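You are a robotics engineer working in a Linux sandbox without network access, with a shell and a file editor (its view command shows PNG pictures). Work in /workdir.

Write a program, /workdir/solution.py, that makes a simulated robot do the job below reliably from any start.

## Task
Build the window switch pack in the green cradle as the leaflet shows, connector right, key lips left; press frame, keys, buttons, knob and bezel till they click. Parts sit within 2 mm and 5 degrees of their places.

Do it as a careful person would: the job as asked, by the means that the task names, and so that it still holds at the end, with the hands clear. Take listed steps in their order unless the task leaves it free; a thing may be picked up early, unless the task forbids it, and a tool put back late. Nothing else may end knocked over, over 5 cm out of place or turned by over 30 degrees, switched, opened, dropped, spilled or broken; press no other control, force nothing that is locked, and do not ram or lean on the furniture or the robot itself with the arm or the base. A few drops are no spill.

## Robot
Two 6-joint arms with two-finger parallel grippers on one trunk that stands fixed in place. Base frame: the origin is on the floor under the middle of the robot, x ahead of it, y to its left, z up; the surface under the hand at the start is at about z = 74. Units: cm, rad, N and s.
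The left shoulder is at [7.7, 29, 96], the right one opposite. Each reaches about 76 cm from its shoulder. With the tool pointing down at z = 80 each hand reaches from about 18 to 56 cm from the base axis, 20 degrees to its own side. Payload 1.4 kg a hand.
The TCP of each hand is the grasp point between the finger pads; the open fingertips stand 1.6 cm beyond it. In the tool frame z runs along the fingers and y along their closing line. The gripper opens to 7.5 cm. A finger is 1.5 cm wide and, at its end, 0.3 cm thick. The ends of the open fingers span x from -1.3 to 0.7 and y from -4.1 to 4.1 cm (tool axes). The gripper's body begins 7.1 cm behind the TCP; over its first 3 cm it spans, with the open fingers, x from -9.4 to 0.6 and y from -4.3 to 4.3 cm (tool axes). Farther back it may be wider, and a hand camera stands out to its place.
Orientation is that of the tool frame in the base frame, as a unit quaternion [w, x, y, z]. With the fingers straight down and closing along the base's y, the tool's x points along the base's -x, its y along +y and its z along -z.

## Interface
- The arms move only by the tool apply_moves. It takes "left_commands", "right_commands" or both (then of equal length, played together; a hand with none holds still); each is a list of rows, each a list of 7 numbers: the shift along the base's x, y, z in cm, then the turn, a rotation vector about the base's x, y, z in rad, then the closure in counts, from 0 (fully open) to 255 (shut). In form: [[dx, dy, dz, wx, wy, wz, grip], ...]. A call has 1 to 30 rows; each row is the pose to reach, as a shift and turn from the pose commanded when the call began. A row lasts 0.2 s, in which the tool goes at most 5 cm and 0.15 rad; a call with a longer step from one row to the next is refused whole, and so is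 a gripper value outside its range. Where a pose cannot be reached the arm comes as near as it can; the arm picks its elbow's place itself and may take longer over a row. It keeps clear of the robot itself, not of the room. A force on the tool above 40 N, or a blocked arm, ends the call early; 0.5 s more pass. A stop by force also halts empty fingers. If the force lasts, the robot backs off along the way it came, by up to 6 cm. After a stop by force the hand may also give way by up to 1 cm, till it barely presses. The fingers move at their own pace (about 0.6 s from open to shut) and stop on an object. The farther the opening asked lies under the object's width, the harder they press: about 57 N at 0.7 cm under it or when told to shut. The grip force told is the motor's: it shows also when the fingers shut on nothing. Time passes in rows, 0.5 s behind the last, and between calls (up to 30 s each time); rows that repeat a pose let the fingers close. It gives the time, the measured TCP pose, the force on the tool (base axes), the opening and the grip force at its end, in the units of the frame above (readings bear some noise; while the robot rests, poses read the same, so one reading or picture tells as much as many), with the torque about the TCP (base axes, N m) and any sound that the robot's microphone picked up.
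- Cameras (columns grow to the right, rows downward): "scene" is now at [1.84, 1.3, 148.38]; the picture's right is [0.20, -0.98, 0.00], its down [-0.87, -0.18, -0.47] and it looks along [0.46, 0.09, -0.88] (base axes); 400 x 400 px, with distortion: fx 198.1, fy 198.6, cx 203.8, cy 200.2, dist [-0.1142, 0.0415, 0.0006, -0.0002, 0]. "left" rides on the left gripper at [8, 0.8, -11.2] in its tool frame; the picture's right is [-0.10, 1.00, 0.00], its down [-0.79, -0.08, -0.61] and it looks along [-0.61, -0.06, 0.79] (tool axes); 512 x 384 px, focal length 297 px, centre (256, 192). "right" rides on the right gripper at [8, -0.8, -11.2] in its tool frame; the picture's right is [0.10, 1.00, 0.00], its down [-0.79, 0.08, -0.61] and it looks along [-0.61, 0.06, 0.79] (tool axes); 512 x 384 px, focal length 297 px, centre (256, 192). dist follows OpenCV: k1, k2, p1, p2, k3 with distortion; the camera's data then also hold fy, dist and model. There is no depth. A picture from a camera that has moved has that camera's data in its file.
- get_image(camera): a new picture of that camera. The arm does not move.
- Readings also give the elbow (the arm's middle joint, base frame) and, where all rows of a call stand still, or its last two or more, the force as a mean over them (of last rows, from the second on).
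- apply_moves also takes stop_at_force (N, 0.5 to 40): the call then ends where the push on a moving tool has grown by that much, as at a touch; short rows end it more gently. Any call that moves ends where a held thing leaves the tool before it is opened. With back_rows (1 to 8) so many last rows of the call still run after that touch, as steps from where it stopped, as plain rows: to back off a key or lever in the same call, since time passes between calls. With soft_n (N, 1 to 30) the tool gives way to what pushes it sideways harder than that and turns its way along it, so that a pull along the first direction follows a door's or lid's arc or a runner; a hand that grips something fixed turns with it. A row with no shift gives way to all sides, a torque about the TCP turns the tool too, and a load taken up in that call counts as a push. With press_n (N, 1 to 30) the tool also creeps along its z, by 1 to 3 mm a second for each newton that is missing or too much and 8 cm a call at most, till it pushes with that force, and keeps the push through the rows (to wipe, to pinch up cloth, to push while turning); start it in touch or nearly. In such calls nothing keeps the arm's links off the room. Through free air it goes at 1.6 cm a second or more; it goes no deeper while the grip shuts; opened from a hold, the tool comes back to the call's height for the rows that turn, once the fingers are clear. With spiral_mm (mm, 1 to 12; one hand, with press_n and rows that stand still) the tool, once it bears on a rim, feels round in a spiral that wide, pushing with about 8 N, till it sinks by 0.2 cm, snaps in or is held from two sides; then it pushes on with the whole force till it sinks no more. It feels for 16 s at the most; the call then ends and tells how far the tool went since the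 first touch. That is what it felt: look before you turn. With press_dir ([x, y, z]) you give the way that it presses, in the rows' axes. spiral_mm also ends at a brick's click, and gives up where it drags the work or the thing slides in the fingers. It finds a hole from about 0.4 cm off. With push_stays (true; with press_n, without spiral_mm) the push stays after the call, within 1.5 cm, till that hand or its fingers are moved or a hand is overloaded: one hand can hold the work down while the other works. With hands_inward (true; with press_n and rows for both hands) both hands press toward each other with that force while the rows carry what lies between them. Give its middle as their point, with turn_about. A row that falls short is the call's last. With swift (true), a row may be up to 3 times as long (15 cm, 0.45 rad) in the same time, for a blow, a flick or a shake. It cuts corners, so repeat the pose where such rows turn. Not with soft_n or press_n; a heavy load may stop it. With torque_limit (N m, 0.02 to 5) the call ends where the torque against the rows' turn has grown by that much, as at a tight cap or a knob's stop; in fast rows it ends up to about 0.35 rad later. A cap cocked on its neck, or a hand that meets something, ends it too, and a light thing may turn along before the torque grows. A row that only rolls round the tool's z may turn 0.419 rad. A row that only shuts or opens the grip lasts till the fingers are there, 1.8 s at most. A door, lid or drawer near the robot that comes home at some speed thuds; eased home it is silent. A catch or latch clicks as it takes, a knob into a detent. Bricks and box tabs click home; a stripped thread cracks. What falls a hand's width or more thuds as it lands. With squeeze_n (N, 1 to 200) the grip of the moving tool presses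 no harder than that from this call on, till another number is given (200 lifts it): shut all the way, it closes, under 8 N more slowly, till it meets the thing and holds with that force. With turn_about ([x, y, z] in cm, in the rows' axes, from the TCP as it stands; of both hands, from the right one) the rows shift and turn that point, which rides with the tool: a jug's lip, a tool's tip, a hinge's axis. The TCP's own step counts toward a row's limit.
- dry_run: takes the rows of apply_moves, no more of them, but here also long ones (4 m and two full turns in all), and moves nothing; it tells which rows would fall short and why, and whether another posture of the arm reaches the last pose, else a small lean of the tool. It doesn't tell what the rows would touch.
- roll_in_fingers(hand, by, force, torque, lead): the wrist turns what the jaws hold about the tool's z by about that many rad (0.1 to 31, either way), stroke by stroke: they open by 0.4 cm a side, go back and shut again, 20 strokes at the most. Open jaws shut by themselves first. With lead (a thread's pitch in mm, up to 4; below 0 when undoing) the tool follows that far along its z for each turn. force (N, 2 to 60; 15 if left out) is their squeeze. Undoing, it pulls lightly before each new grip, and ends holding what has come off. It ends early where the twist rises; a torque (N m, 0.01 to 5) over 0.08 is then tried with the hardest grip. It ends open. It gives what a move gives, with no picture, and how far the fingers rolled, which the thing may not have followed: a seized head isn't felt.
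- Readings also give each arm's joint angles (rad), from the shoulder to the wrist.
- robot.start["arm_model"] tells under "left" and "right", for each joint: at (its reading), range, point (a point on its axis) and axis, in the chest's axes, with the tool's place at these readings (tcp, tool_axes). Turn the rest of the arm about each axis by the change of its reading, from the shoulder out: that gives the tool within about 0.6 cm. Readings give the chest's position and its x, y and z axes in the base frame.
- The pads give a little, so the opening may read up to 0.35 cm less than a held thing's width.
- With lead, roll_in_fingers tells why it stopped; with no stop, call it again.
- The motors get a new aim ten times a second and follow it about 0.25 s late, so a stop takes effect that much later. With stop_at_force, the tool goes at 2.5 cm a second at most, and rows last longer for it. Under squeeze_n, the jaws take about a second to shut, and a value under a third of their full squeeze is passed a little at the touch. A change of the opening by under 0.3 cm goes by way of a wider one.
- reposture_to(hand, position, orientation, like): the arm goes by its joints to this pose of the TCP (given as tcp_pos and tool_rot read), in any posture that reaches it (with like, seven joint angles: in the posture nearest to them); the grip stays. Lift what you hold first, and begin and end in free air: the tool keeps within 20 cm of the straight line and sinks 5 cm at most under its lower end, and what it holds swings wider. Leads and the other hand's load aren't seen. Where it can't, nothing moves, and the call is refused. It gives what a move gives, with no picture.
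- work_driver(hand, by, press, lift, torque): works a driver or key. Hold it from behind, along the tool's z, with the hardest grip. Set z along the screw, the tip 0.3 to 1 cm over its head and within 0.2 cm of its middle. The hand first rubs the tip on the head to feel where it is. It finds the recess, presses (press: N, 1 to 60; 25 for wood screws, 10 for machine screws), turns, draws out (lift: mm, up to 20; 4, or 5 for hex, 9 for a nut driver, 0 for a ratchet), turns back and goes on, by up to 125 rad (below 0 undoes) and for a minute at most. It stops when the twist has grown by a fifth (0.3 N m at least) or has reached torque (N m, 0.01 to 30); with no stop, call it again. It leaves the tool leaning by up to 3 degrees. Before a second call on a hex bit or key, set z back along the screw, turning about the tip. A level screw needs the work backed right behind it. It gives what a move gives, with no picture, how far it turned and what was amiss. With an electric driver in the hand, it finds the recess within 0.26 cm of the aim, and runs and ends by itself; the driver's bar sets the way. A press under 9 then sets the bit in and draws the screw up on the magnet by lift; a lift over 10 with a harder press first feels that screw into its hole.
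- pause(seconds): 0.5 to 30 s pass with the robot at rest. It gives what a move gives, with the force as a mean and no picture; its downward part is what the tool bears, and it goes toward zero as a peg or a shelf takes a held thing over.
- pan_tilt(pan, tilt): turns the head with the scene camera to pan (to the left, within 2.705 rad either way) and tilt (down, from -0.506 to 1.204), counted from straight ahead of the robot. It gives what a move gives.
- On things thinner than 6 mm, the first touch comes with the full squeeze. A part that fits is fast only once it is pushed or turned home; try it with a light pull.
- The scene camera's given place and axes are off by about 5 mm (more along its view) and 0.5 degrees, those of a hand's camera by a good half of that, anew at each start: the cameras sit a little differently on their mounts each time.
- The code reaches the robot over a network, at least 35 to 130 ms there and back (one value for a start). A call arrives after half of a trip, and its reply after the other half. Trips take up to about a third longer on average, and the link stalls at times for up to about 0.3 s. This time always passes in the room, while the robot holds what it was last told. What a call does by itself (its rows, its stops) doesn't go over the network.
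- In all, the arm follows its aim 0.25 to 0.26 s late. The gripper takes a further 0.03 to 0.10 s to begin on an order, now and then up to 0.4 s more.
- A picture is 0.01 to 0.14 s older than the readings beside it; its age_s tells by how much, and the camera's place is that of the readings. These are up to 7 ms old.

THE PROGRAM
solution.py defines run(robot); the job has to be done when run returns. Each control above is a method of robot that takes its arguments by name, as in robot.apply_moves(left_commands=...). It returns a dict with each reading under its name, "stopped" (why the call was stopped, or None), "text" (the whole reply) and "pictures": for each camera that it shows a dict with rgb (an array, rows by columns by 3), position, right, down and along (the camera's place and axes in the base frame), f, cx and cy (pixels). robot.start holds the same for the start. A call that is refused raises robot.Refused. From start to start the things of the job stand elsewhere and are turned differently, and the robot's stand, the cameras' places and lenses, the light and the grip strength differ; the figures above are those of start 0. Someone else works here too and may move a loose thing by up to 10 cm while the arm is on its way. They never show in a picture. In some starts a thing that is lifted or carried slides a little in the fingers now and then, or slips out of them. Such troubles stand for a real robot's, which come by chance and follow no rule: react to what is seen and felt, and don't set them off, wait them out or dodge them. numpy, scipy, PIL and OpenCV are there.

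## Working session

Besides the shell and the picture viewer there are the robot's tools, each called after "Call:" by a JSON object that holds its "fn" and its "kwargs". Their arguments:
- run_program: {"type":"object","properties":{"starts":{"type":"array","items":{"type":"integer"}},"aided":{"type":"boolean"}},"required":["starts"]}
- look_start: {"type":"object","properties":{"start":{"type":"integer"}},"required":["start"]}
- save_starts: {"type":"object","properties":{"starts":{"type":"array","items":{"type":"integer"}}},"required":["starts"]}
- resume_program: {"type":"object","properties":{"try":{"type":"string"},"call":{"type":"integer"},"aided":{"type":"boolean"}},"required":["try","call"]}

Start 0 reads:
time: 0.0
left_tcp_pos: [30.49, 13.42, 95.49]
left_tool_rot: [-0.003, 0.003, 1.0, -0.004]
left_ft_force: [0.1, -0.1, 0.8]
left_torque: [-0.04, 0.01, 0.03]
left_finger_gap: 7.5
left_grip_force: 0.2
left_joint angles: [0.517, 0.237, 0.0, 1.66, 1.246, 1.56, 0.51]
left_elbow: [13.09, 25.88, 121.72]
right_tcp_pos: [30.89, -12.0, 95.63]
right_tool_rot: [-0.001, -0.005, 1.0, 0.005]
right_ft_force: [-0.6, -0.6, -0.2]
right_torque: [0.02, -0.01, -0.02]
right_finger_gap: 7.5
right_grip_force: 0.2
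right_joint angles: [0.546, 0.274, 0.0, 1.606, 1.258, 1.56, 0.536]
right_elbow: [13.82, -25.19, 121.41]
chest position: [0.0, -0.01, 96.0]
chest axes: [[1.0, -0.0002, 0.0], [0.0002, 1.0, 0.0], [0.0, 0.0, 1.0]]
head pan, tilt: [0.199, 1.086]
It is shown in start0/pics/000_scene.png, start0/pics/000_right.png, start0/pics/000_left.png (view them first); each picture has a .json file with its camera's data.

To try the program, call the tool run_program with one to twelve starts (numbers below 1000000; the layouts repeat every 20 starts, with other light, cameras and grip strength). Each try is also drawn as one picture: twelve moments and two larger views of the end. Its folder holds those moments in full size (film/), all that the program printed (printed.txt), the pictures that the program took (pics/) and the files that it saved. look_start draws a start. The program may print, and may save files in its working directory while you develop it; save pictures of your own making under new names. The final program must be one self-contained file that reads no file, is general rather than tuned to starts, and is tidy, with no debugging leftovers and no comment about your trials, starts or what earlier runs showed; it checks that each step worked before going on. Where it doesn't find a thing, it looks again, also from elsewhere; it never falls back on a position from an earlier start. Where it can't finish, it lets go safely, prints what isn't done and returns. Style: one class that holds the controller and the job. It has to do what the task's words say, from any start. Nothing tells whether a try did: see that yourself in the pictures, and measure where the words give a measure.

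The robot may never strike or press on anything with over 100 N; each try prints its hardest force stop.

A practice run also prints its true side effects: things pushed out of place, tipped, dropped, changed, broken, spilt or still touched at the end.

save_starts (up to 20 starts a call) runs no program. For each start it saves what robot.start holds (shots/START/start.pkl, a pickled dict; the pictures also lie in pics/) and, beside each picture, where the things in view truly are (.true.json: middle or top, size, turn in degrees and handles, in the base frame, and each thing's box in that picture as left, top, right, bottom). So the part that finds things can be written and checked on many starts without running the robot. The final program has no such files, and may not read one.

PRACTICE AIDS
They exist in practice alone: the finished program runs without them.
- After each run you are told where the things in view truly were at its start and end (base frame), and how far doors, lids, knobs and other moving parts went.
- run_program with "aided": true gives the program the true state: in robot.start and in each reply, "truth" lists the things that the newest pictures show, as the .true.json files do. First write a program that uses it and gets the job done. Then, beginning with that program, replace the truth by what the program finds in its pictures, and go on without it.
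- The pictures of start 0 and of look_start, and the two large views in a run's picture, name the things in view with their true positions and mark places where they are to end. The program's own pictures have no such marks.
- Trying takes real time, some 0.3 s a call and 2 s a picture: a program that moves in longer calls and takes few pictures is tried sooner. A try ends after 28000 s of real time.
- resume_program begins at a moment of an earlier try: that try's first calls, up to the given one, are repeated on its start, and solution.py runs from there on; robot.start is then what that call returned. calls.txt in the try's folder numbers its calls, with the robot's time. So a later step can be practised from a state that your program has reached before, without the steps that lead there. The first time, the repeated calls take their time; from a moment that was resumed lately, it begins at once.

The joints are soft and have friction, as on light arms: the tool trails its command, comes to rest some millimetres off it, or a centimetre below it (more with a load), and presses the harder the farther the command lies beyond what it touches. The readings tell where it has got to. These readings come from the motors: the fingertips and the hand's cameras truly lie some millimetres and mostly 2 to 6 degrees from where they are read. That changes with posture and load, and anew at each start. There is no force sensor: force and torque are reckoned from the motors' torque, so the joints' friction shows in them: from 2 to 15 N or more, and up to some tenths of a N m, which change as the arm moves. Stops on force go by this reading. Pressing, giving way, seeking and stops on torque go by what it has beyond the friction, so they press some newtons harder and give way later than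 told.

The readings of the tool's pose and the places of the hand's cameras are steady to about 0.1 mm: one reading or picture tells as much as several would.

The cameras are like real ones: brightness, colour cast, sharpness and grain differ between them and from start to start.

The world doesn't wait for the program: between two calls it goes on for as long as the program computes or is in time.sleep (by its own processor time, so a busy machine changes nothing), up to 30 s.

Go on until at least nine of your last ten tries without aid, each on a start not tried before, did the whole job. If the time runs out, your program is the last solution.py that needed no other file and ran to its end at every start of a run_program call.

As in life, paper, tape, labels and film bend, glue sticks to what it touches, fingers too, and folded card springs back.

```bash
cd /workdir; ls -laR . | head -60; cat start0/pics/*.json; nproc; free -g
```

```text
.:
total 16
drwxr-xr-x  4 agent agent 4096 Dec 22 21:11 .
drwxr-xr-x 22 root  root  4096 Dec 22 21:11 ..
drwxr-xr-x  2 agent agent 4096 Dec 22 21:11 pics
drwxr-xr-x  3 agent agent 4096 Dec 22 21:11 start0

./pics:
total 8
drwxr-xr-x 2 agent agent 4096 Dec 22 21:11 .
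drwxr-xr-x 4 agent agent 4096 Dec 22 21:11 ..

./start0:
total 12
drwxr-xr-x 3 agent agent 4096 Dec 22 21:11 .
drwxr-xr-x 4 agent agent 4096 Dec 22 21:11 ..
drwxr-xr-x 2 agent agent 4096 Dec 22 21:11 pics

./start0/pics:
total 872
drwxr-xr-x 2 agent agent   4096 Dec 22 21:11 .
drwxr-xr-x 3 agent agent   4096 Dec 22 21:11 ..
-rw-r--r-- 1 agent agent    195 Jan  1  1970 000_left.json
-rw-r--r-- 1 agent agent 314676 Jan  1  1970 000_left.png
-rw-r--r-- 1 agent agent    196 Jan  1  1970 000_right.json
-rw-r--r-- 1 agent agent 298459 Jan  1  1970 000_right.png
-rw-r--r-- 1 agent agent    272 Jan  1  1970 000_scene.json
-rw-r--r-- 1 agent agent 257568 Jan  1  1970 000_scene.png
{"position": [22.62, 14.3, 106.71], "right": [0.1037, 0.9945, -0.011], "down": [0.7895, -0.0756, 0.6091], "along": [0.6049, -0.0718, -0.793], "f": 296.6, "cx": 256.0, "cy": 192.0, "age_s": 0.045}{"position": [22.85, -13.07, 106.65], "right": [-0.1095, 0.994, 0.0094], "down": [0.7872, 0.0809, 0.6114], "along": [0.6069, 0.0742, -0.7913], "f": 296.6, "cx": 256.0, "cy": 192.0, "age_s": 0.026}{"position": [1.84, 1.3, 148.38], "right": [0.1982, -0.9802, 0.0], "down": [-0.8674, -0.1754, -0.4658], "along": [0.4565, 0.0923, -0.8849], "f": 198.1, "cx": 203.8, "cy": 200.2, "fy": 198.6, "dist": [-0.1142, 0.0415, 0.0006, -0.0002, 0], "model": "radial", "age_s": 0.049}2
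               total        used        free      shared  buff/cache   available
Mem:               3           0           3           0           0           3
Swap:              0           0           0
```

View /workdir/start0/pics/000_scene.png

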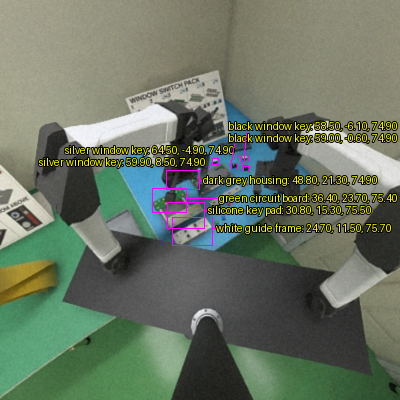

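View /workdir/start0/pics/000_right.png

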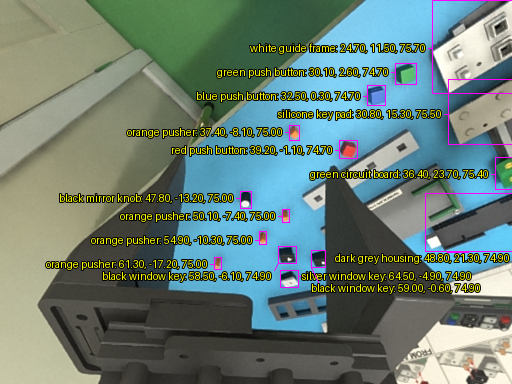

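View /workdir/start0/pics/000_left.png

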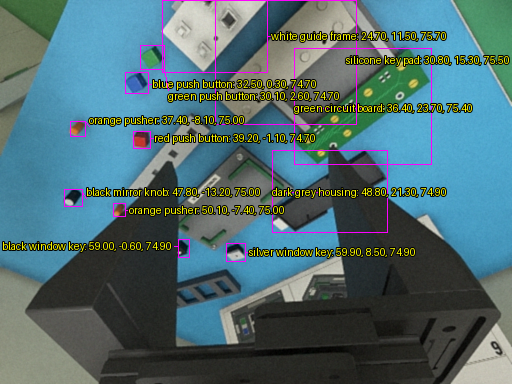

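Call:
{"fn": "save_starts", "kwargs": {"starts": [0,1,2,3,4,5,6,7,8,9,10,11,12,13,14,15,16,17,18,19]}}

```text
shots/0: start.pkl, pics/000_scene.true.json, pics/000_right.true.json, pics/000_left.true.json
shots/1: start.pkl, pics/000_scene.true.json, pics/000_right.true.json, pics/000_left.true.json
shots/2: start.pkl, pics/000_scene.true.json, pics/000_right.true.json, pics/000_left.true.json
shots/3: start.pkl, pics/000_scene.true.json, pics/000_right.true.json, pics/000_left.true.json
shots/4: start.pkl, pics/000_scene.true.json, pics/000_right.true.json, pics/000_left.true.json
shots/5: start.pkl, pics/000_scene.true.json, pics/000_right.true.json, pics/000_left.true.json
shots/6: start.pkl, pics/000_scene.true.json, pics/000_right.true.json, pics/000_left.true.json
shots/7: start.pkl, pics/000_scene.true.json, pics/000_right.true.json, pics/000_left.true.json
shots/8: start.pkl, pics/000_scene.true.json, pics/000_right.true.json, pics/000_left.true.json
shots/9: start.pkl, pics/000_scene.true.json, pics/000_right.true.json, pics/000_left.true.json
shots/10: start.pkl, pics/000_scene.true.json, pics/000_right.true.json, pics/000_left.true.json
shots/11: start.pkl, pics/000_scene.true.json, pics/000_right.true.json, pics/000_left.true.json
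shots/12: start.pkl, pics/000_scene.true.json, pics/000_right.true.json, pics/000_left.true.json
shots/13: start.pkl, pics/000_scene.true.json, pics/000_right.true.json, pics/000_left.true.json
shots/14: start.pkl, pics/000_scene.true.json, pics/000_right.true.json, pics/000_left.true.json
shots/15: start.pkl, pics/000_scene.true.json, pics/000_right.true.json, pics/000_left.true.json
shots/16: start.pkl, pics/000_scene.true.json, pics/000_right.true.json, pics/000_left.true.json
shots/17: start.pkl, pics/000_scene.true.json, pics/000_right.true.json, pics/000_left.true.json
shots/18: start.pkl, pics/000_scene.true.json, pics/000_right.true.json, pics/000_left.true.json
shots/19: start.pkl, pics/000_scene.true.json, pics/000_right.true.json, pics/000_left.true.json
```

```bash
cd /workdir; ls -R shots | head -40; cat shots/0/pics/*true.json; python3 -c "
import pickle
d=pickle.load(open('shots/0/start.pkl','rb'))
for k,v in d.items():
    if k!='pictures': print(k,v)
"; pip list 2>/dev/null; which gcc g++
```

```text
shots:
0
1
10
11
12
13
14
15
16
17
18
19
2
3
4
5
6
7
8
9

shots/0:
pics
start.pkl

shots/0/pics:
000_left.json
000_left.png
000_left.true.json
000_right.json
000_right.png
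000_right.true.json
000_scene.json
000_scene.png
000_scene.true.json

shots/1:
pics
start.pkl
{"time_s": 0.0, "things": [{"name": "dark grey housing", "centre": [48.8, 21.3, 74.9], "size": [16.2, 5.0, 1.8], "yaw": -50.0, "tilt": 0, "foot_top_z": [74.0, 75.8], "box": [272, 150, 387, 232]}, {"name": "green circuit board", "centre": [36.4, 23.7, 75.4], "size": [14.2, 4.4, 0.2], "yaw": -47.0, "tilt": 0, "foot_top_z": [75.3, 75.5], "box": [294, 48, 431, 164]}, {"name": "silicone key pad", "centre": [30.8, 15.3, 75.5], "size": [14.2, 4.4, 0.4], "yaw": -49.0, "tilt": 0, "foot_top_z": [75.3, 75.7], "box": [215, 0, 356, 124]}, {"name": "orange pusher", "centre": [54.9, -10.3, 75.0], "size": [0.8, 0.8, 2.0], "yaw": 49.0, "tilt": 0, "foot_top_z": [74.0, 76.0]}, {"name": "orange pusher", "centre": [61.3, -17.2, 75.0], "size": [0.8, 0.8, 2.0], "yaw": -13.0, "tilt": 0, "foot_top_z": [74.0, 76.0]}, {"name": "orange pusher", "centre": [50.1, -7.4, 75.0], "size": [0.8, 0.8, 2.0], "yaw": 111.0, "tilt": 0, "foot_top_z": [74.0, 76.0], "box": [113, 203, 125, 216]}, {"name": "orange pusher", "centre": [37.4, -8.1, 75.0], "size": [0.8, 0.8, 2.0], "yaw": -38.0, "tilt": 0, "foot_top_z": [74.0, 76.0], "box": [70, 121, 85, 136]}, {"name": "white guide frame", "centre": [24.7, 11.5, 75.7], "size": [14.8, 5.0, 1.4], "yaw": -48.0, "tilt": 0, "foot_top_z": [75.0, 76.4], "box": [162, 0, 267, 72]}, {"name": "silver window key", "centre": [59.9, 8.5, 74.9], "size": [2.5, 1.9, 1.8], "yaw": -61.0, "tilt": 0, "foot_top_z": [74.0, 75.8], "box": [226, 243, 245, 261]}, {"name": "silver window key", "centre": [64.5, -4.9, 74.9], "size": [2.5, 1.9, 1.8], "yaw": -56.0, "tilt": 0, "foot_top_z": [74.0, 75.8]}, {"name": "black window key", "centre": [59.0, -0.6, 74.9], "size": [2.5, 1.9, 1.8], "yaw": -62.0, "tilt":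 0, "foot_top_z": [74.0, 75.8], "box": [178, 239, 189, 257]}, {"name": "black window key", "centre": [58.5, -6.1, 74.9], "size": [2.5, 1.9, 1.8], "yaw": -75.0, "tilt": 0, "foot_top_z": [74.0, 75.8]}, {"name": "red push button", "centre": [39.2, -1.1, 74.7], "size": [1.4, 1.4, 1.5], "yaw": 80.0, "tilt": 0, "foot_top_z": [74.0, 75.5], "box": [133, 131, 150, 148]}, {"name": "blue push button", "centre": [32.5, 0.3, 74.7], "size": [1.4, 1.4, 1.5], "yaw": -71.0, "tilt": 0, "foot_top_z": [74.0, 75.5], "box": [125, 72, 148, 93]}, {"name": "green push button", "centre": [30.1, 2.6, 74.7], "size": [1.4, 1.4, 1.5], "yaw": -155.0, "tilt": 0, "foot_top_z": [74.0, 75.5], "box": [140, 45, 164, 69]}, {"name": "black mirror knob", "centre": [47.8, -13.2, 75.0], "size": [1.5, 1.5, 2.0], "yaw": 45.0, "tilt": 0, "foot_top_z": [74.0, 76.0], "box": [64, 189, 82, 206]}]}{"time_s": 0.0, "things": [{"name": "dark grey housing", "centre": [48.8, 21.3, 74.9], "size": [16.2, 5.0, 1.8], "yaw": -50.0, "tilt": 0, "foot_top_z": [74.0, 75.8], "box": [425, 193, 512, 251]}, {"name": "green circuit board", "centre": [36.4, 23.7, 75.4], "size": [14.2, 4.4, 0.2], "yaw": -47.0, "tilt": 0, "foot_top_z": [75.3, 75.5], "box": [495, 157, 512, 189]}, {"name": "silicone key pad", "centre": [30.8, 15.3, 75.5], "size": [14.2, 4.4, 0.4], "yaw": -49.0, "tilt": 0, "foot_top_z": [75.3, 75.7], "box": [448, 79, 512, 144]}, {"name": "orange pusher", "centre": [54.9, -10.3, 75.0], "size": [0.8, 0.8, 2.0], "yaw": 49.0, "tilt": 0, "foot_top_z": [74.0, 76.0], "box": [259, 231, 266, 244]}, {"name": "orange pusher", "centre": [61.3, -17.2, 75.0], "size": [0.8, 0.8, 2.0], "yaw": -13.0, "tilt": 0, "foot_top_z": [74.0, 76.0], "box": [214, 257, 221, 269]}, {"name": "orange pusher", "centre": [50.1, -7.4, 75.0], "size": [0.8, 0.8, 2.0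], "yaw": 111.0, "tilt": 0, "foot_top_z": [74.0, 76.0], "box": [282, 209, 289, 222]}, {"name": "orange pusher", "centre": [37.4, -8.1, 75.0], "size": [0.8, 0.8, 2.0], "yaw": -38.0, "tilt": 0, "foot_top_z": [74.0, 76.0], "box": [289, 125, 299, 140]}, {"name": "white guide frame", "centre": [24.7, 11.5, 75.7], "size": [14.8, 5.0, 1.4], "yaw": -48.0, "tilt": 0, "foot_top_z": [75.0, 76.4], "box": [432, 0, 512, 93]}, {"name": "silver window key", "centre": [59.9, 8.5, 74.9], "size": [2.5, 1.9, 1.8], "yaw": -61.0, "tilt": 0, "foot_top_z": [74.0, 75.8]}, {"name": "silver window key", "centre": [64.5, -4.9, 74.9], "size": [2.5, 1.9, 1.8], "yaw": -56.0, "tilt": 0, "foot_top_z": [74.0, 75.8], "box": [280, 270, 298, 287]}, {"name": "black window key", "centre": [59.0, -0.6, 74.9], "size": [2.5, 1.9, 1.8], "yaw": -62.0, "tilt": 0, "foot_top_z": [74.0, 75.8], "box": [311, 250, 325, 267]}, {"name": "black window key", "centre": [58.5, -6.1, 74.9], "size": [2.5, 1.9, 1.8], "yaw": -75.0, "tilt": 0, "foot_top_z": [74.0, 75.8], "box": [278, 246, 296, 263]}, {"name": "red push button", "centre": [39.2, -1.1, 74.7], "size": [1.4, 1.4, 1.5], "yaw": 80.0, "tilt": 0, "foot_top_z": [74.0, 75.5], "box": [339, 140, 357, 158]}, {"name": "blue push button", "centre": [32.5, 0.3, 74.7], "size": [1.4, 1.4, 1.5], "yaw": -71.0, "tilt": 0, "foot_top_z": [74.0, 75.5], "box": [367, 85, 385, 105]}, {"name": "green push button", "centre": [30.1, 2.6, 74.7], "size": [1.4, 1.4, 1.5], "yaw": -155.0, "tilt": 0, "foot_top_z": [74.0, 75.5], "box": [395, 63, 416, 84]}, {"name": "black mirror knob", "centre": [47.8, -13.2, 75.0], "size": [1.5, 1.5, 2.0], "yaw": 45.0, "tilt": 0, "foot_top_z": [74.0, 76.0], "box": [240, 191, 251, 208]}]}{"time_s": 0.0, "things": [{"name": "dark grey housing", "centre": [48.8, 21.3, 74.9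], "size": [16.2, 5.0, 1.8], "yaw": -50.0, "tilt": 0, "foot_top_z": [74.0, 75.8], "box": [166, 170, 199, 189]}, {"name": "green circuit board", "centre": [36.4, 23.7, 75.4], "size": [14.2, 4.4, 0.2], "yaw": -47.0, "tilt": 0, "foot_top_z": [75.3, 75.5], "box": [152, 188, 186, 212]}, {"name": "silicone key pad", "centre": [30.8, 15.3, 75.5], "size": [14.2, 4.4, 0.4], "yaw": -49.0, "tilt": 0, "foot_top_z": [75.3, 75.7], "box": [167, 202, 204, 228]}, {"name": "orange pusher", "centre": [54.9, -10.3, 75.0], "size": [0.8, 0.8, 2.0], "yaw": 49.0, "tilt": 0, "foot_top_z": [74.0, 76.0]}, {"name": "orange pusher", "centre": [61.3, -17.2, 75.0], "size": [0.8, 0.8, 2.0], "yaw": -13.0, "tilt": 0, "foot_top_z": [74.0, 76.0]}, {"name": "orange pusher", "centre": [50.1, -7.4, 75.0], "size": [0.8, 0.8, 2.0], "yaw": 111.0, "tilt": 0, "foot_top_z": [74.0, 76.0]}, {"name": "orange pusher", "centre": [37.4, -8.1, 75.0], "size": [0.8, 0.8, 2.0], "yaw": -38.0, "tilt": 0, "foot_top_z": [74.0, 76.0]}, {"name": "white guide frame", "centre": [24.7, 11.5, 75.7], "size": [14.8, 5.0, 1.4], "yaw": -48.0, "tilt": 0, "foot_top_z": [75.0, 76.4], "box": [172, 217, 212, 245]}, {"name": "silver window key", "centre": [59.9, 8.5, 74.9], "size": [2.5, 1.9, 1.8], "yaw": -61.0, "tilt": 0, "foot_top_z": [74.0, 75.8], "box": [212, 158, 218, 164]}, {"name": "silver window key", "centre": [64.5, -4.9, 74.9], "size": [2.5, 1.9, 1.8], "yaw": -56.0, "tilt": 0, "foot_top_z": [74.0, 75.8], "box": [241, 155, 248, 161]}, {"name": "black window key", "centre": [59.0, -0.6, 74.9], "size": [2.5, 1.9, 1.8], "yaw": -62.0, "tilt": 0, "foot_top_z": [74.0, 75.8], "box": [231, 163, 237, 169]}, {"name": "black window key", "centre": [58.5, -6.1, 74.9], "size": [2.5, 1.9, 1.8], "yaw": -75.0, "tilt": 0, "foot_top_z": [74.0, 75.8], "box":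 [243, 166, 249, 171]}, {"name": "red push button", "centre": [39.2, -1.1, 74.7], "size": [1.4, 1.4, 1.5], "yaw": 80.0, "tilt": 0, "foot_top_z": [74.0, 75.5]}, {"name": "blue push button", "centre": [32.5, 0.3, 74.7], "size": [1.4, 1.4, 1.5], "yaw": -71.0, "tilt": 0, "foot_top_z": [74.0, 75.5]}, {"name": "green push button", "centre": [30.1, 2.6, 74.7], "size": [1.4, 1.4, 1.5], "yaw": -155.0, "tilt": 0, "foot_top_z": [74.0, 75.5]}, {"name": "black mirror knob", "centre": [47.8, -13.2, 75.0], "size": [1.5, 1.5, 2.0], "yaw": 45.0, "tilt": 0, "foot_top_z": [74.0, 76.0]}]}stopped None
text time: 0.0
left_tcp_pos: [30.49, 13.42, 95.49]
left_tool_rot: [-0.003, 0.003, 1.0, -0.004]
left_ft_force: [0.1, -0.1, 0.8]
left_torque: [-0.04, 0.01, 0.03]
left_finger_gap: 7.5
left_grip_force: 0.2
left_joint angles: [0.517, 0.237, 0.0, 1.66, 1.246, 1.56, 0.51]
left_elbow: [13.09, 25.88, 121.72]
right_tcp_pos: [30.89, -12.0, 95.63]
right_tool_rot: [-0.001, -0.005, 1.0, 0.005]
right_ft_force: [-0.6, -0.6, -0.2]
right_torque: [0.02, -0.01, -0.02]
right_finger_gap: 7.5
right_grip_force: 0.2
right_joint angles: [0.546, 0.274, 0.0, 1.606, 1.258, 1.56, 0.536]
right_elbow: [13.82, -25.19, 121.41]
chest position: [0.0, -0.01, 96.0]
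chest axes: [[1.0, -0.0002, 0.0], [0.0002, 1.0, 0.0], [0.0, 0.0, 1.0]]
head pan, tilt: [0.199, 1.086]
time 0.0
left_tcp_pos [30.49, 13.42, 95.49]
left_tool_rot [-0.003, 0.003, 1.0, -0.004]
left_ft_force [0.1, -0.1, 0.8]
left_torque [-0.04, 0.01, 0.03]
left_finger_gap 7.5
left_grip_force 0.2
left_joint angles [0.517, 0.237, 0.0, 1.66, 1.246, 1.56, 0.51]
left_elbow [13.09, 25.88, 121.72]
right_tcp_pos [30.89, -12.0, 95.63]
right_tool_rot [-0.001, -0.005, 1.0, 0.005]
right_ft_force [-0.6, -0.6, -0.2]
right_torque [0.02, -0.01, -0.02]
right_finger_gap 7.5
right_grip_force 0.2
right_joint angles [0.546, 0.274, 0.0, 1.606, 1.258, 1.56, 0.536]
right_elbow [13.82, -25.19, 121.41]
chest position [0.0, -0.01, 96.0]
chest axes [[1.0, -0.0002, 0.0], [0.0002, 1.0, 0.0], [0.0, 0.0, 1.0]]
head pan, tilt [0.199, 1.086]
arm_model {'left': {'at': [0.51627, 0.23719, 0.0, 1.65946, 1.24529, 1.56032, 0.50911], 'range': [[-2.58309, 3.01942], [-1.53589, 2.05949], [0.0, 0.0], [0.03491, 3.05433], [-1.53589, 1.53589], [0.03491, 3.10669], [-2.05949, 2.05949]], 'point': [[6.0, 30.0, -4.09], [7.74, 29.01, 0.0], [7.74, 29.01, 0.0], [13.13, 25.95, 25.66], [34.99, 13.54, 23.5], [38.42, 11.6, 16.1], [34.97, 13.51, 12.57]], 'axis': [[0.0, 0.0, -1.0], [0.4937, 0.8696, 0.0], [0.0, 0.0, 0.0], [0.4937, 0.8696, 0.0], [0.4937, 0.8696, 0.0], [0.8696, -0.4937, -0.0004], [0.0055, 0.0089, 0.9999]], 'slides': [False, False, False, False, False, False, False], 'tcp': [30.49, 13.43, -0.5], 'tool_axes': [[-1.0, 0.0073, 0.0055], [0.0072, 0.9999, -0.009], [-0.0055, -0.0089, -0.9999]]}, 'right': {'at': [0.54699, 0.27471, 0.0, 1.6057, 1.25751, 1.56067, 0.53617], 'range': [[-2.58309, 3.01942], [-1.53589, 2.05949], [0.0, 0.0], [0.03491, 3.05433], [-1.53589, 1.53589], [0.03491, 3.10669], [-2.05949, 2.05949]], 'point': [[6.0,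 -30.0, -4.09], [7.71, -28.96, 0.0], [7.71, -28.96, 0.0], [13.82, -25.23, 25.41], [35.31, -12.14, 23.66], [38.71, -10.08, 16.27], [35.33, -12.09, 12.73]], 'axis': [[0.0, 0.0, 1.0], [-0.5202, 0.8541, 0.0], [0.0, 0.0, 0.0], [-0.5202, 0.8541, 0.0], [-0.5202, 0.8541, 0.0], [-0.854, -0.5202, -0.0036], [-0.0022, 0.0106, -0.9999]], 'slides': [False, False, False, False, False, False, False], 'tcp': [30.9, -12.0, -0.36], 'tool_axes': [[-0.9999, -0.0109, 0.0021], [-0.0109, 0.9999, 0.0106], [-0.0022, 0.0106, -0.9999]]}}which: no gcc in (/usr/local/sbin:/usr/local/bin:/usr/sbin:/usr/bin:/sbin:/bin)
which: no g++ in (/usr/local/sbin:/usr/local/bin:/usr/sbin:/usr/bin:/sbin:/bin)
```

```bash
cd /workdir; python3 -c "
import sys, numpy, scipy, cv2, PIL
print(sys.version, numpy.__version__, scipy.__version__, cv2.__version__, PIL.__version__)
import pkgutil
print([m.name for m in pkgutil.iter_modules() if 'site-packages' in str(m.module_finder)])
"
python3 -c "
import json,glob
for s in range(20):
    T={}
    for c in ['scene','left','right']:
        d=json.load(open(f'shots/{s}/pics/000_{c}.true.json'))
        for t in d['things']:
            T[(t['name'],tuple(t['centre']))]=t
    print('start',s)
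    print('  '+' | '.join(f\"{t['name'].split()[0][:3]}{t['name'].split()[-1][:4]} {t['centre'][0]:.0f},{t['centre'][1]:.0f},{t['foot_top_z'][0]} y{t['yaw']:.0f}\" for t in T.values()))
"
python3 -c "
from PIL import Image
W=Image.new('RGB',(2000,1600))
for s in range(20):
    W.paste(Image.open(f'shots/{s}/pics/000_scene.png'),((s%5)*400,(s//5)*400))
W.save('/tmp/m.png')
"
```

```text
3.13.15 (main, Aug  5 2026, 12:25:43) [GCC 15.3.0] 2.3.5 1.16.1 4.12.0 12.3.0
['OpenGL', 'PIL', 'absl', 'etils', 'fsspec', 'glfw', 'importlib_resources', 'mujoco', 'numpy', 'scipy', 'typing_extensions', 'zipp']
start 0
  darhous 49,21,74.0 y-50 | greboar 36,24,75.3 y-47 | silpad 31,15,75.3 y-49 | orapush 55,-10,74.0 y49 | orapush 61,-17,74.0 y-13 | orapush 50,-7,74.0 y111 | orapush 37,-8,74.0 y-38 | whifram 25,12,75.0 y-48 | silkey 60,8,74.0 y-61 | silkey 64,-5,74.0 y-56 | blakey 59,-1,74.0 y-62 | blakey 58,-6,74.0 y-75 | redbutt 39,-1,74.0 y80 | blubutt 32,0,74.0 y-71 | grebutt 30,3,74.0 y-155 | blaknob 48,-13,74.0 y45
start 1
  darhous 56,13,74.0 y-94 | greboar 46,11,75.3 y-90 | silpad 37,11,75.3 y-99 | orapush 43,20,74.0 y120 | orapush 33,-22,74.0 y154 | orapush 36,-26,74.0 y153 | orapush 53,-29,74.0 y-58 | whifram 28,12,75.0 y-84 | silkey 48,-22,74.0 y-78 | silkey 49,-30,74.0 y-74 | blakey 38,-22,74.0 y-122 | blakey 37,-35,74.0 y-114 | redbutt 34,1,74.0 y-158 | blubutt 32,-30,74.0 y-154 | grebutt 40,1,74.0 y-128 | blaknob 27,-0,74.0 y138
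start 2
  darhous 47,36,74.0 y-57 | greboar 38,33,75.3 y-46 | silpad 32,27,75.3 y-44 | orapush 62,25,74.0 y-109 | orapush 50,-10,74.0 y-106 | orapush 38,18,74.0 y-86 | orapush 48,3,74.0 y-30 | whifram 24,19,74.0 y-35 | silkey 54,2,74.0 y57 | silkey 67,8,74.0 y-42 | blakey 58,3,74.0 y-49 | blakey 64,-1,74.0 y-29 | redbutt 59,22,74.0 y-109 | blubutt 35,16,74.0 y158 | grebutt 44,20,74.0 y177 | blaknob 38,7,74.0 y44
start 3
  darhous 37,33,74.0 y-42 | greboar 30,28,74.3 y-45 | silpad 26,20,75.3 y-43 | orapush 41,46,74.0 y-30 | orapush 35,16,74.0 y-57 | orapush 51,17,74.0 y76 | orapush 45,-11,74.0 y-147 | whifram 34,-1,74.0 y115 | silkey 55,-2,74.0 y-64 | silkey 48,-3,74.0 y-60 | blakey 52,2,74.0 y-90 | blakey 55,-10,74.0 y-174 | redbutt 52,14,74.0 y-38 | grebutt 59,-4,74.0 y150 | blaknob 45,-19,74.0 y99 | grebeze 62,8,74.0 y-49
start 4
  darhous 54,28,74.0 y-41 | greboar 40,28,75.3 y-58 | silpad 34,23,75.3 y-44 | orapush 41,16,74.0 y131 | orapush 64,-2,74.0 y17 | orapush 61,20,74.0 y144 | orapush 40,6,74.0 y-173 | whifram 28,15,75.0 y-49 | silkey 62,3,74.0 y-24 | silkey 60,-10,74.0 y-66 | blakey 55,-4,74.0 y-53 | redbutt 51,-7,74.0 y-166 | blubutt 49,40,74.0 y-4 | grebutt 50,-15,74.0 y56 | blaknob 39,0,74.0 y25 | grebeze 72,4,74.0 y128
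start 5
  darhous 58,-10,74.0 y-93 | greboar 49,-9,75.3 y-89 | silpad 41,-8,75.3 y-92 | orapush 35,-32,74.0 y131 | orapush 40,-48,74.0 y170 | orapush 32,-42,74.0 y-176 | orapush 33,-18,74.0 y-22 | whifram 34,-8,75.0 y-84 | silkey 50,-43,74.0 y47 | blakey 38,-52,74.0 y149 | redbutt 28,-19,74.0 y-6 | blubutt 32,-30,74.0 y95 | blaknob 36,-25,74.0 y-32 | grebeze 60,-36,74.0 y-85 | gretray 47,18,74.0 y-90 | orapot 40,68,74.0 y-90
start 6
  darhous 47,28,74.0 y-62 | greboar 33,27,75.3 y-61 | silpad 26,22,75.3 y-46 | orapush 56,-9,74.0 y-147 | orapush 47,-9,74.0 y93 | orapush 33,3,74.0 y29 | orapush 50,-11,74.0 y-85 | whifram 44,5,74.8 y120 | silkey 58,2,74.0 y-21 | silkey 59,11,74.0 y-66 | blakey 51,-5,74.0 y-52 | blakey 40,-4,74.0 y-62 | redbutt 61,-2,74.0 y-6 | blubutt 30,1,74.0 y-85 | grebutt 30,8,74.0 y156 | blaknob 55,-16,74.0 y-32
start 7
  darhous 64,9,74.0 y86 | greboar 56,11,75.3 y-90 | silpad 49,11,75.3 y-96 | orapush 44,-25,74.0 y47 | orapush 45,1,74.0 y149 | orapush 55,21,74.0 y-96 | whifram 38,10,75.0 y-93 | silkey 60,-25,74.0 y-108 | silkey 58,-31,74.0 y-131 | blakey 49,-24,74.0 y-97 | redbutt 68,-6,74.0 y-76 | blubutt 36,1,74.0 y-82 | grebutt 32,13,74.0 y-40 | blaknob 37,-22,74.0 y-77 | grebeze 66,-20,74.0 y90 | gretray 52,38,74.0 y-90
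start 8
  darhous 50,24,74.0 y115 | greboar 36,24,75.3 y-54 | silpad 30,17,75.3 y-45 | orapush 49,0,74.0 y120 | orapush 24,2,74.0 y69 | orapush 37,-2,74.0 y136 | orapush 51,-5,74.0 y57 | whifram 24,11,75.0 y-41 | silkey 59,-2,74.0 y-125 | silkey 64,-0,74.0 y113 | blakey 40,-5,74.0 y-52 | blakey 48,-15,74.0 y-47 | redbutt 29,-2,74.0 y13 | grebutt 58,-13,74.0 y30 | blaknob 43,15,74.0 y39 | grebeze 68,7,74.0 y143
start 9
  darhous 47,25,74.0 y127 | greboar 37,24,75.3 y-43 | silpad 29,18,75.3 y-46 | orapush 30,0,74.0 y-179 | orapush 34,1,74.0 y-74 | orapush 44,-20,74.0 y77 | orapush 55,14,74.0 y54 | whifram 22,10,75.0 y-43 | silkey 59,-1,74.0 y-44 | silkey 57,-13,74.0 y-66 | blakey 57,-5,74.0 y-80 | blakey 57,-19,74.0 y19 | redbutt 50,-14,74.0 y-161 | blubutt 45,5,74.0 y136 | grebutt 61,16,74.0 y-57 | grebeze 64,4,74.0 y-56
start 10
  darhous 56,-13,74.0 y-89 | greboar 47,-14,75.3 y-98 | silpad 37,-12,75.3 y-89 | orapush 36,-45,74.0 y-75 | orapush 29,-63,74.0 y19 | orapush 31,-35,74.0 y123 | orapush 25,-54,74.0 y151 | whifram 30,-13,75.0 y-88 | silkey 45,-46,74.0 y-95 | silkey 48,-54,74.0 y-91 | blakey 44,-54,74.0 y-77 | blakey 28,-45,74.0 y-109 | redbutt 30,-27,74.0 y-120 | grebutt 40,-34,74.0 y-158 | blaknob 41,-46,74.0 y-11 | grebeze 57,-46,74.0 y-90
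start 11
  darhous 44,29,74.0 y-42 | greboar 35,22,75.3 y-43 | silpad 30,18,75.3 y-49 | orapush 56,-7,74.0 y100 | orapush 40,10,74.0 y68 | orapush 42,-15,74.0 y105 | orapush 45,21,74.0 y-93 | whifram 23,9,75.0 y-22 | silkey 61,0,74.0 y-76 | blakey 51,-6,74.0 y51 | blakey 47,-14,74.0 y-62 | redbutt 53,16,74.0 y-26 | grebutt 45,-8,74.0 y20 | blaknob 49,18,74.0 y176 | grebeze 65,9,74.0 y-47 | gretray 14,38,74.0 y-45
start 12
  darhous 44,27,74.0 y-36 | greboar 35,24,75.3 y-51 | silpad 30,14,74.3 y-43 | orapush 46,-13,74.0 y119 | orapush 59,-14,74.0 y15 | orapush 33,-3,74.0 y-72 | orapush 40,-4,74.0 y142 | whifram 22,11,75.0 y-55 | silkey 55,-2,74.0 y-66 | silkey 66,-13,74.0 y-55 | blakey 60,1,74.0 y-170 | blakey 56,-21,74.0 y45 | redbutt 42,15,74.0 y87 | blubutt 44,18,74.0 y-50 | grebutt 54,-13,74.0 y83 | blaknob 48,-8,74.0 y-108
start 13Traceback (most recent call last):
  File "<string>", line 10, in <module>
    print('  '+' | '.join(f"{t['name'].split()[0][:3]}{t['name'].split()[-1][:4]} {t['centre'][0]:.0f},{t['centre'][1]:.0f},{t['foot_top_z'][0]} y{t['yaw']:.0f}" for t in T.values()))
               ~~~~~~~~~~^^^^^^^^^^^^^^^^^^^^^^^^^^^^^^^^^^^^^^^^^^^^^^^^^^^^^^^^^^^^^^^^^^^^^^^^^^^^^^^^^^^^^^^^^^^^^^^^^^^^^^^^^^^^^^^^^^^^^^^^^^^^^^^^^^^^^^^^^^^^^^^^^^^^^^^^^^^^^
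  File "<string>", line 10, in <genexpr>
    print('  '+' | '.join(f"{t['name'].split()[0][:3]}{t['name'].split()[-1][:4]} {t['centre'][0]:.0f},{t['centre'][1]:.0f},{t['foot_top_z'][0]} y{t['yaw']:.0f}" for t in T.values()))
                                                                                                                             ~^^^^^^^^^^^^^^
KeyError: 'foot_top_z'
```

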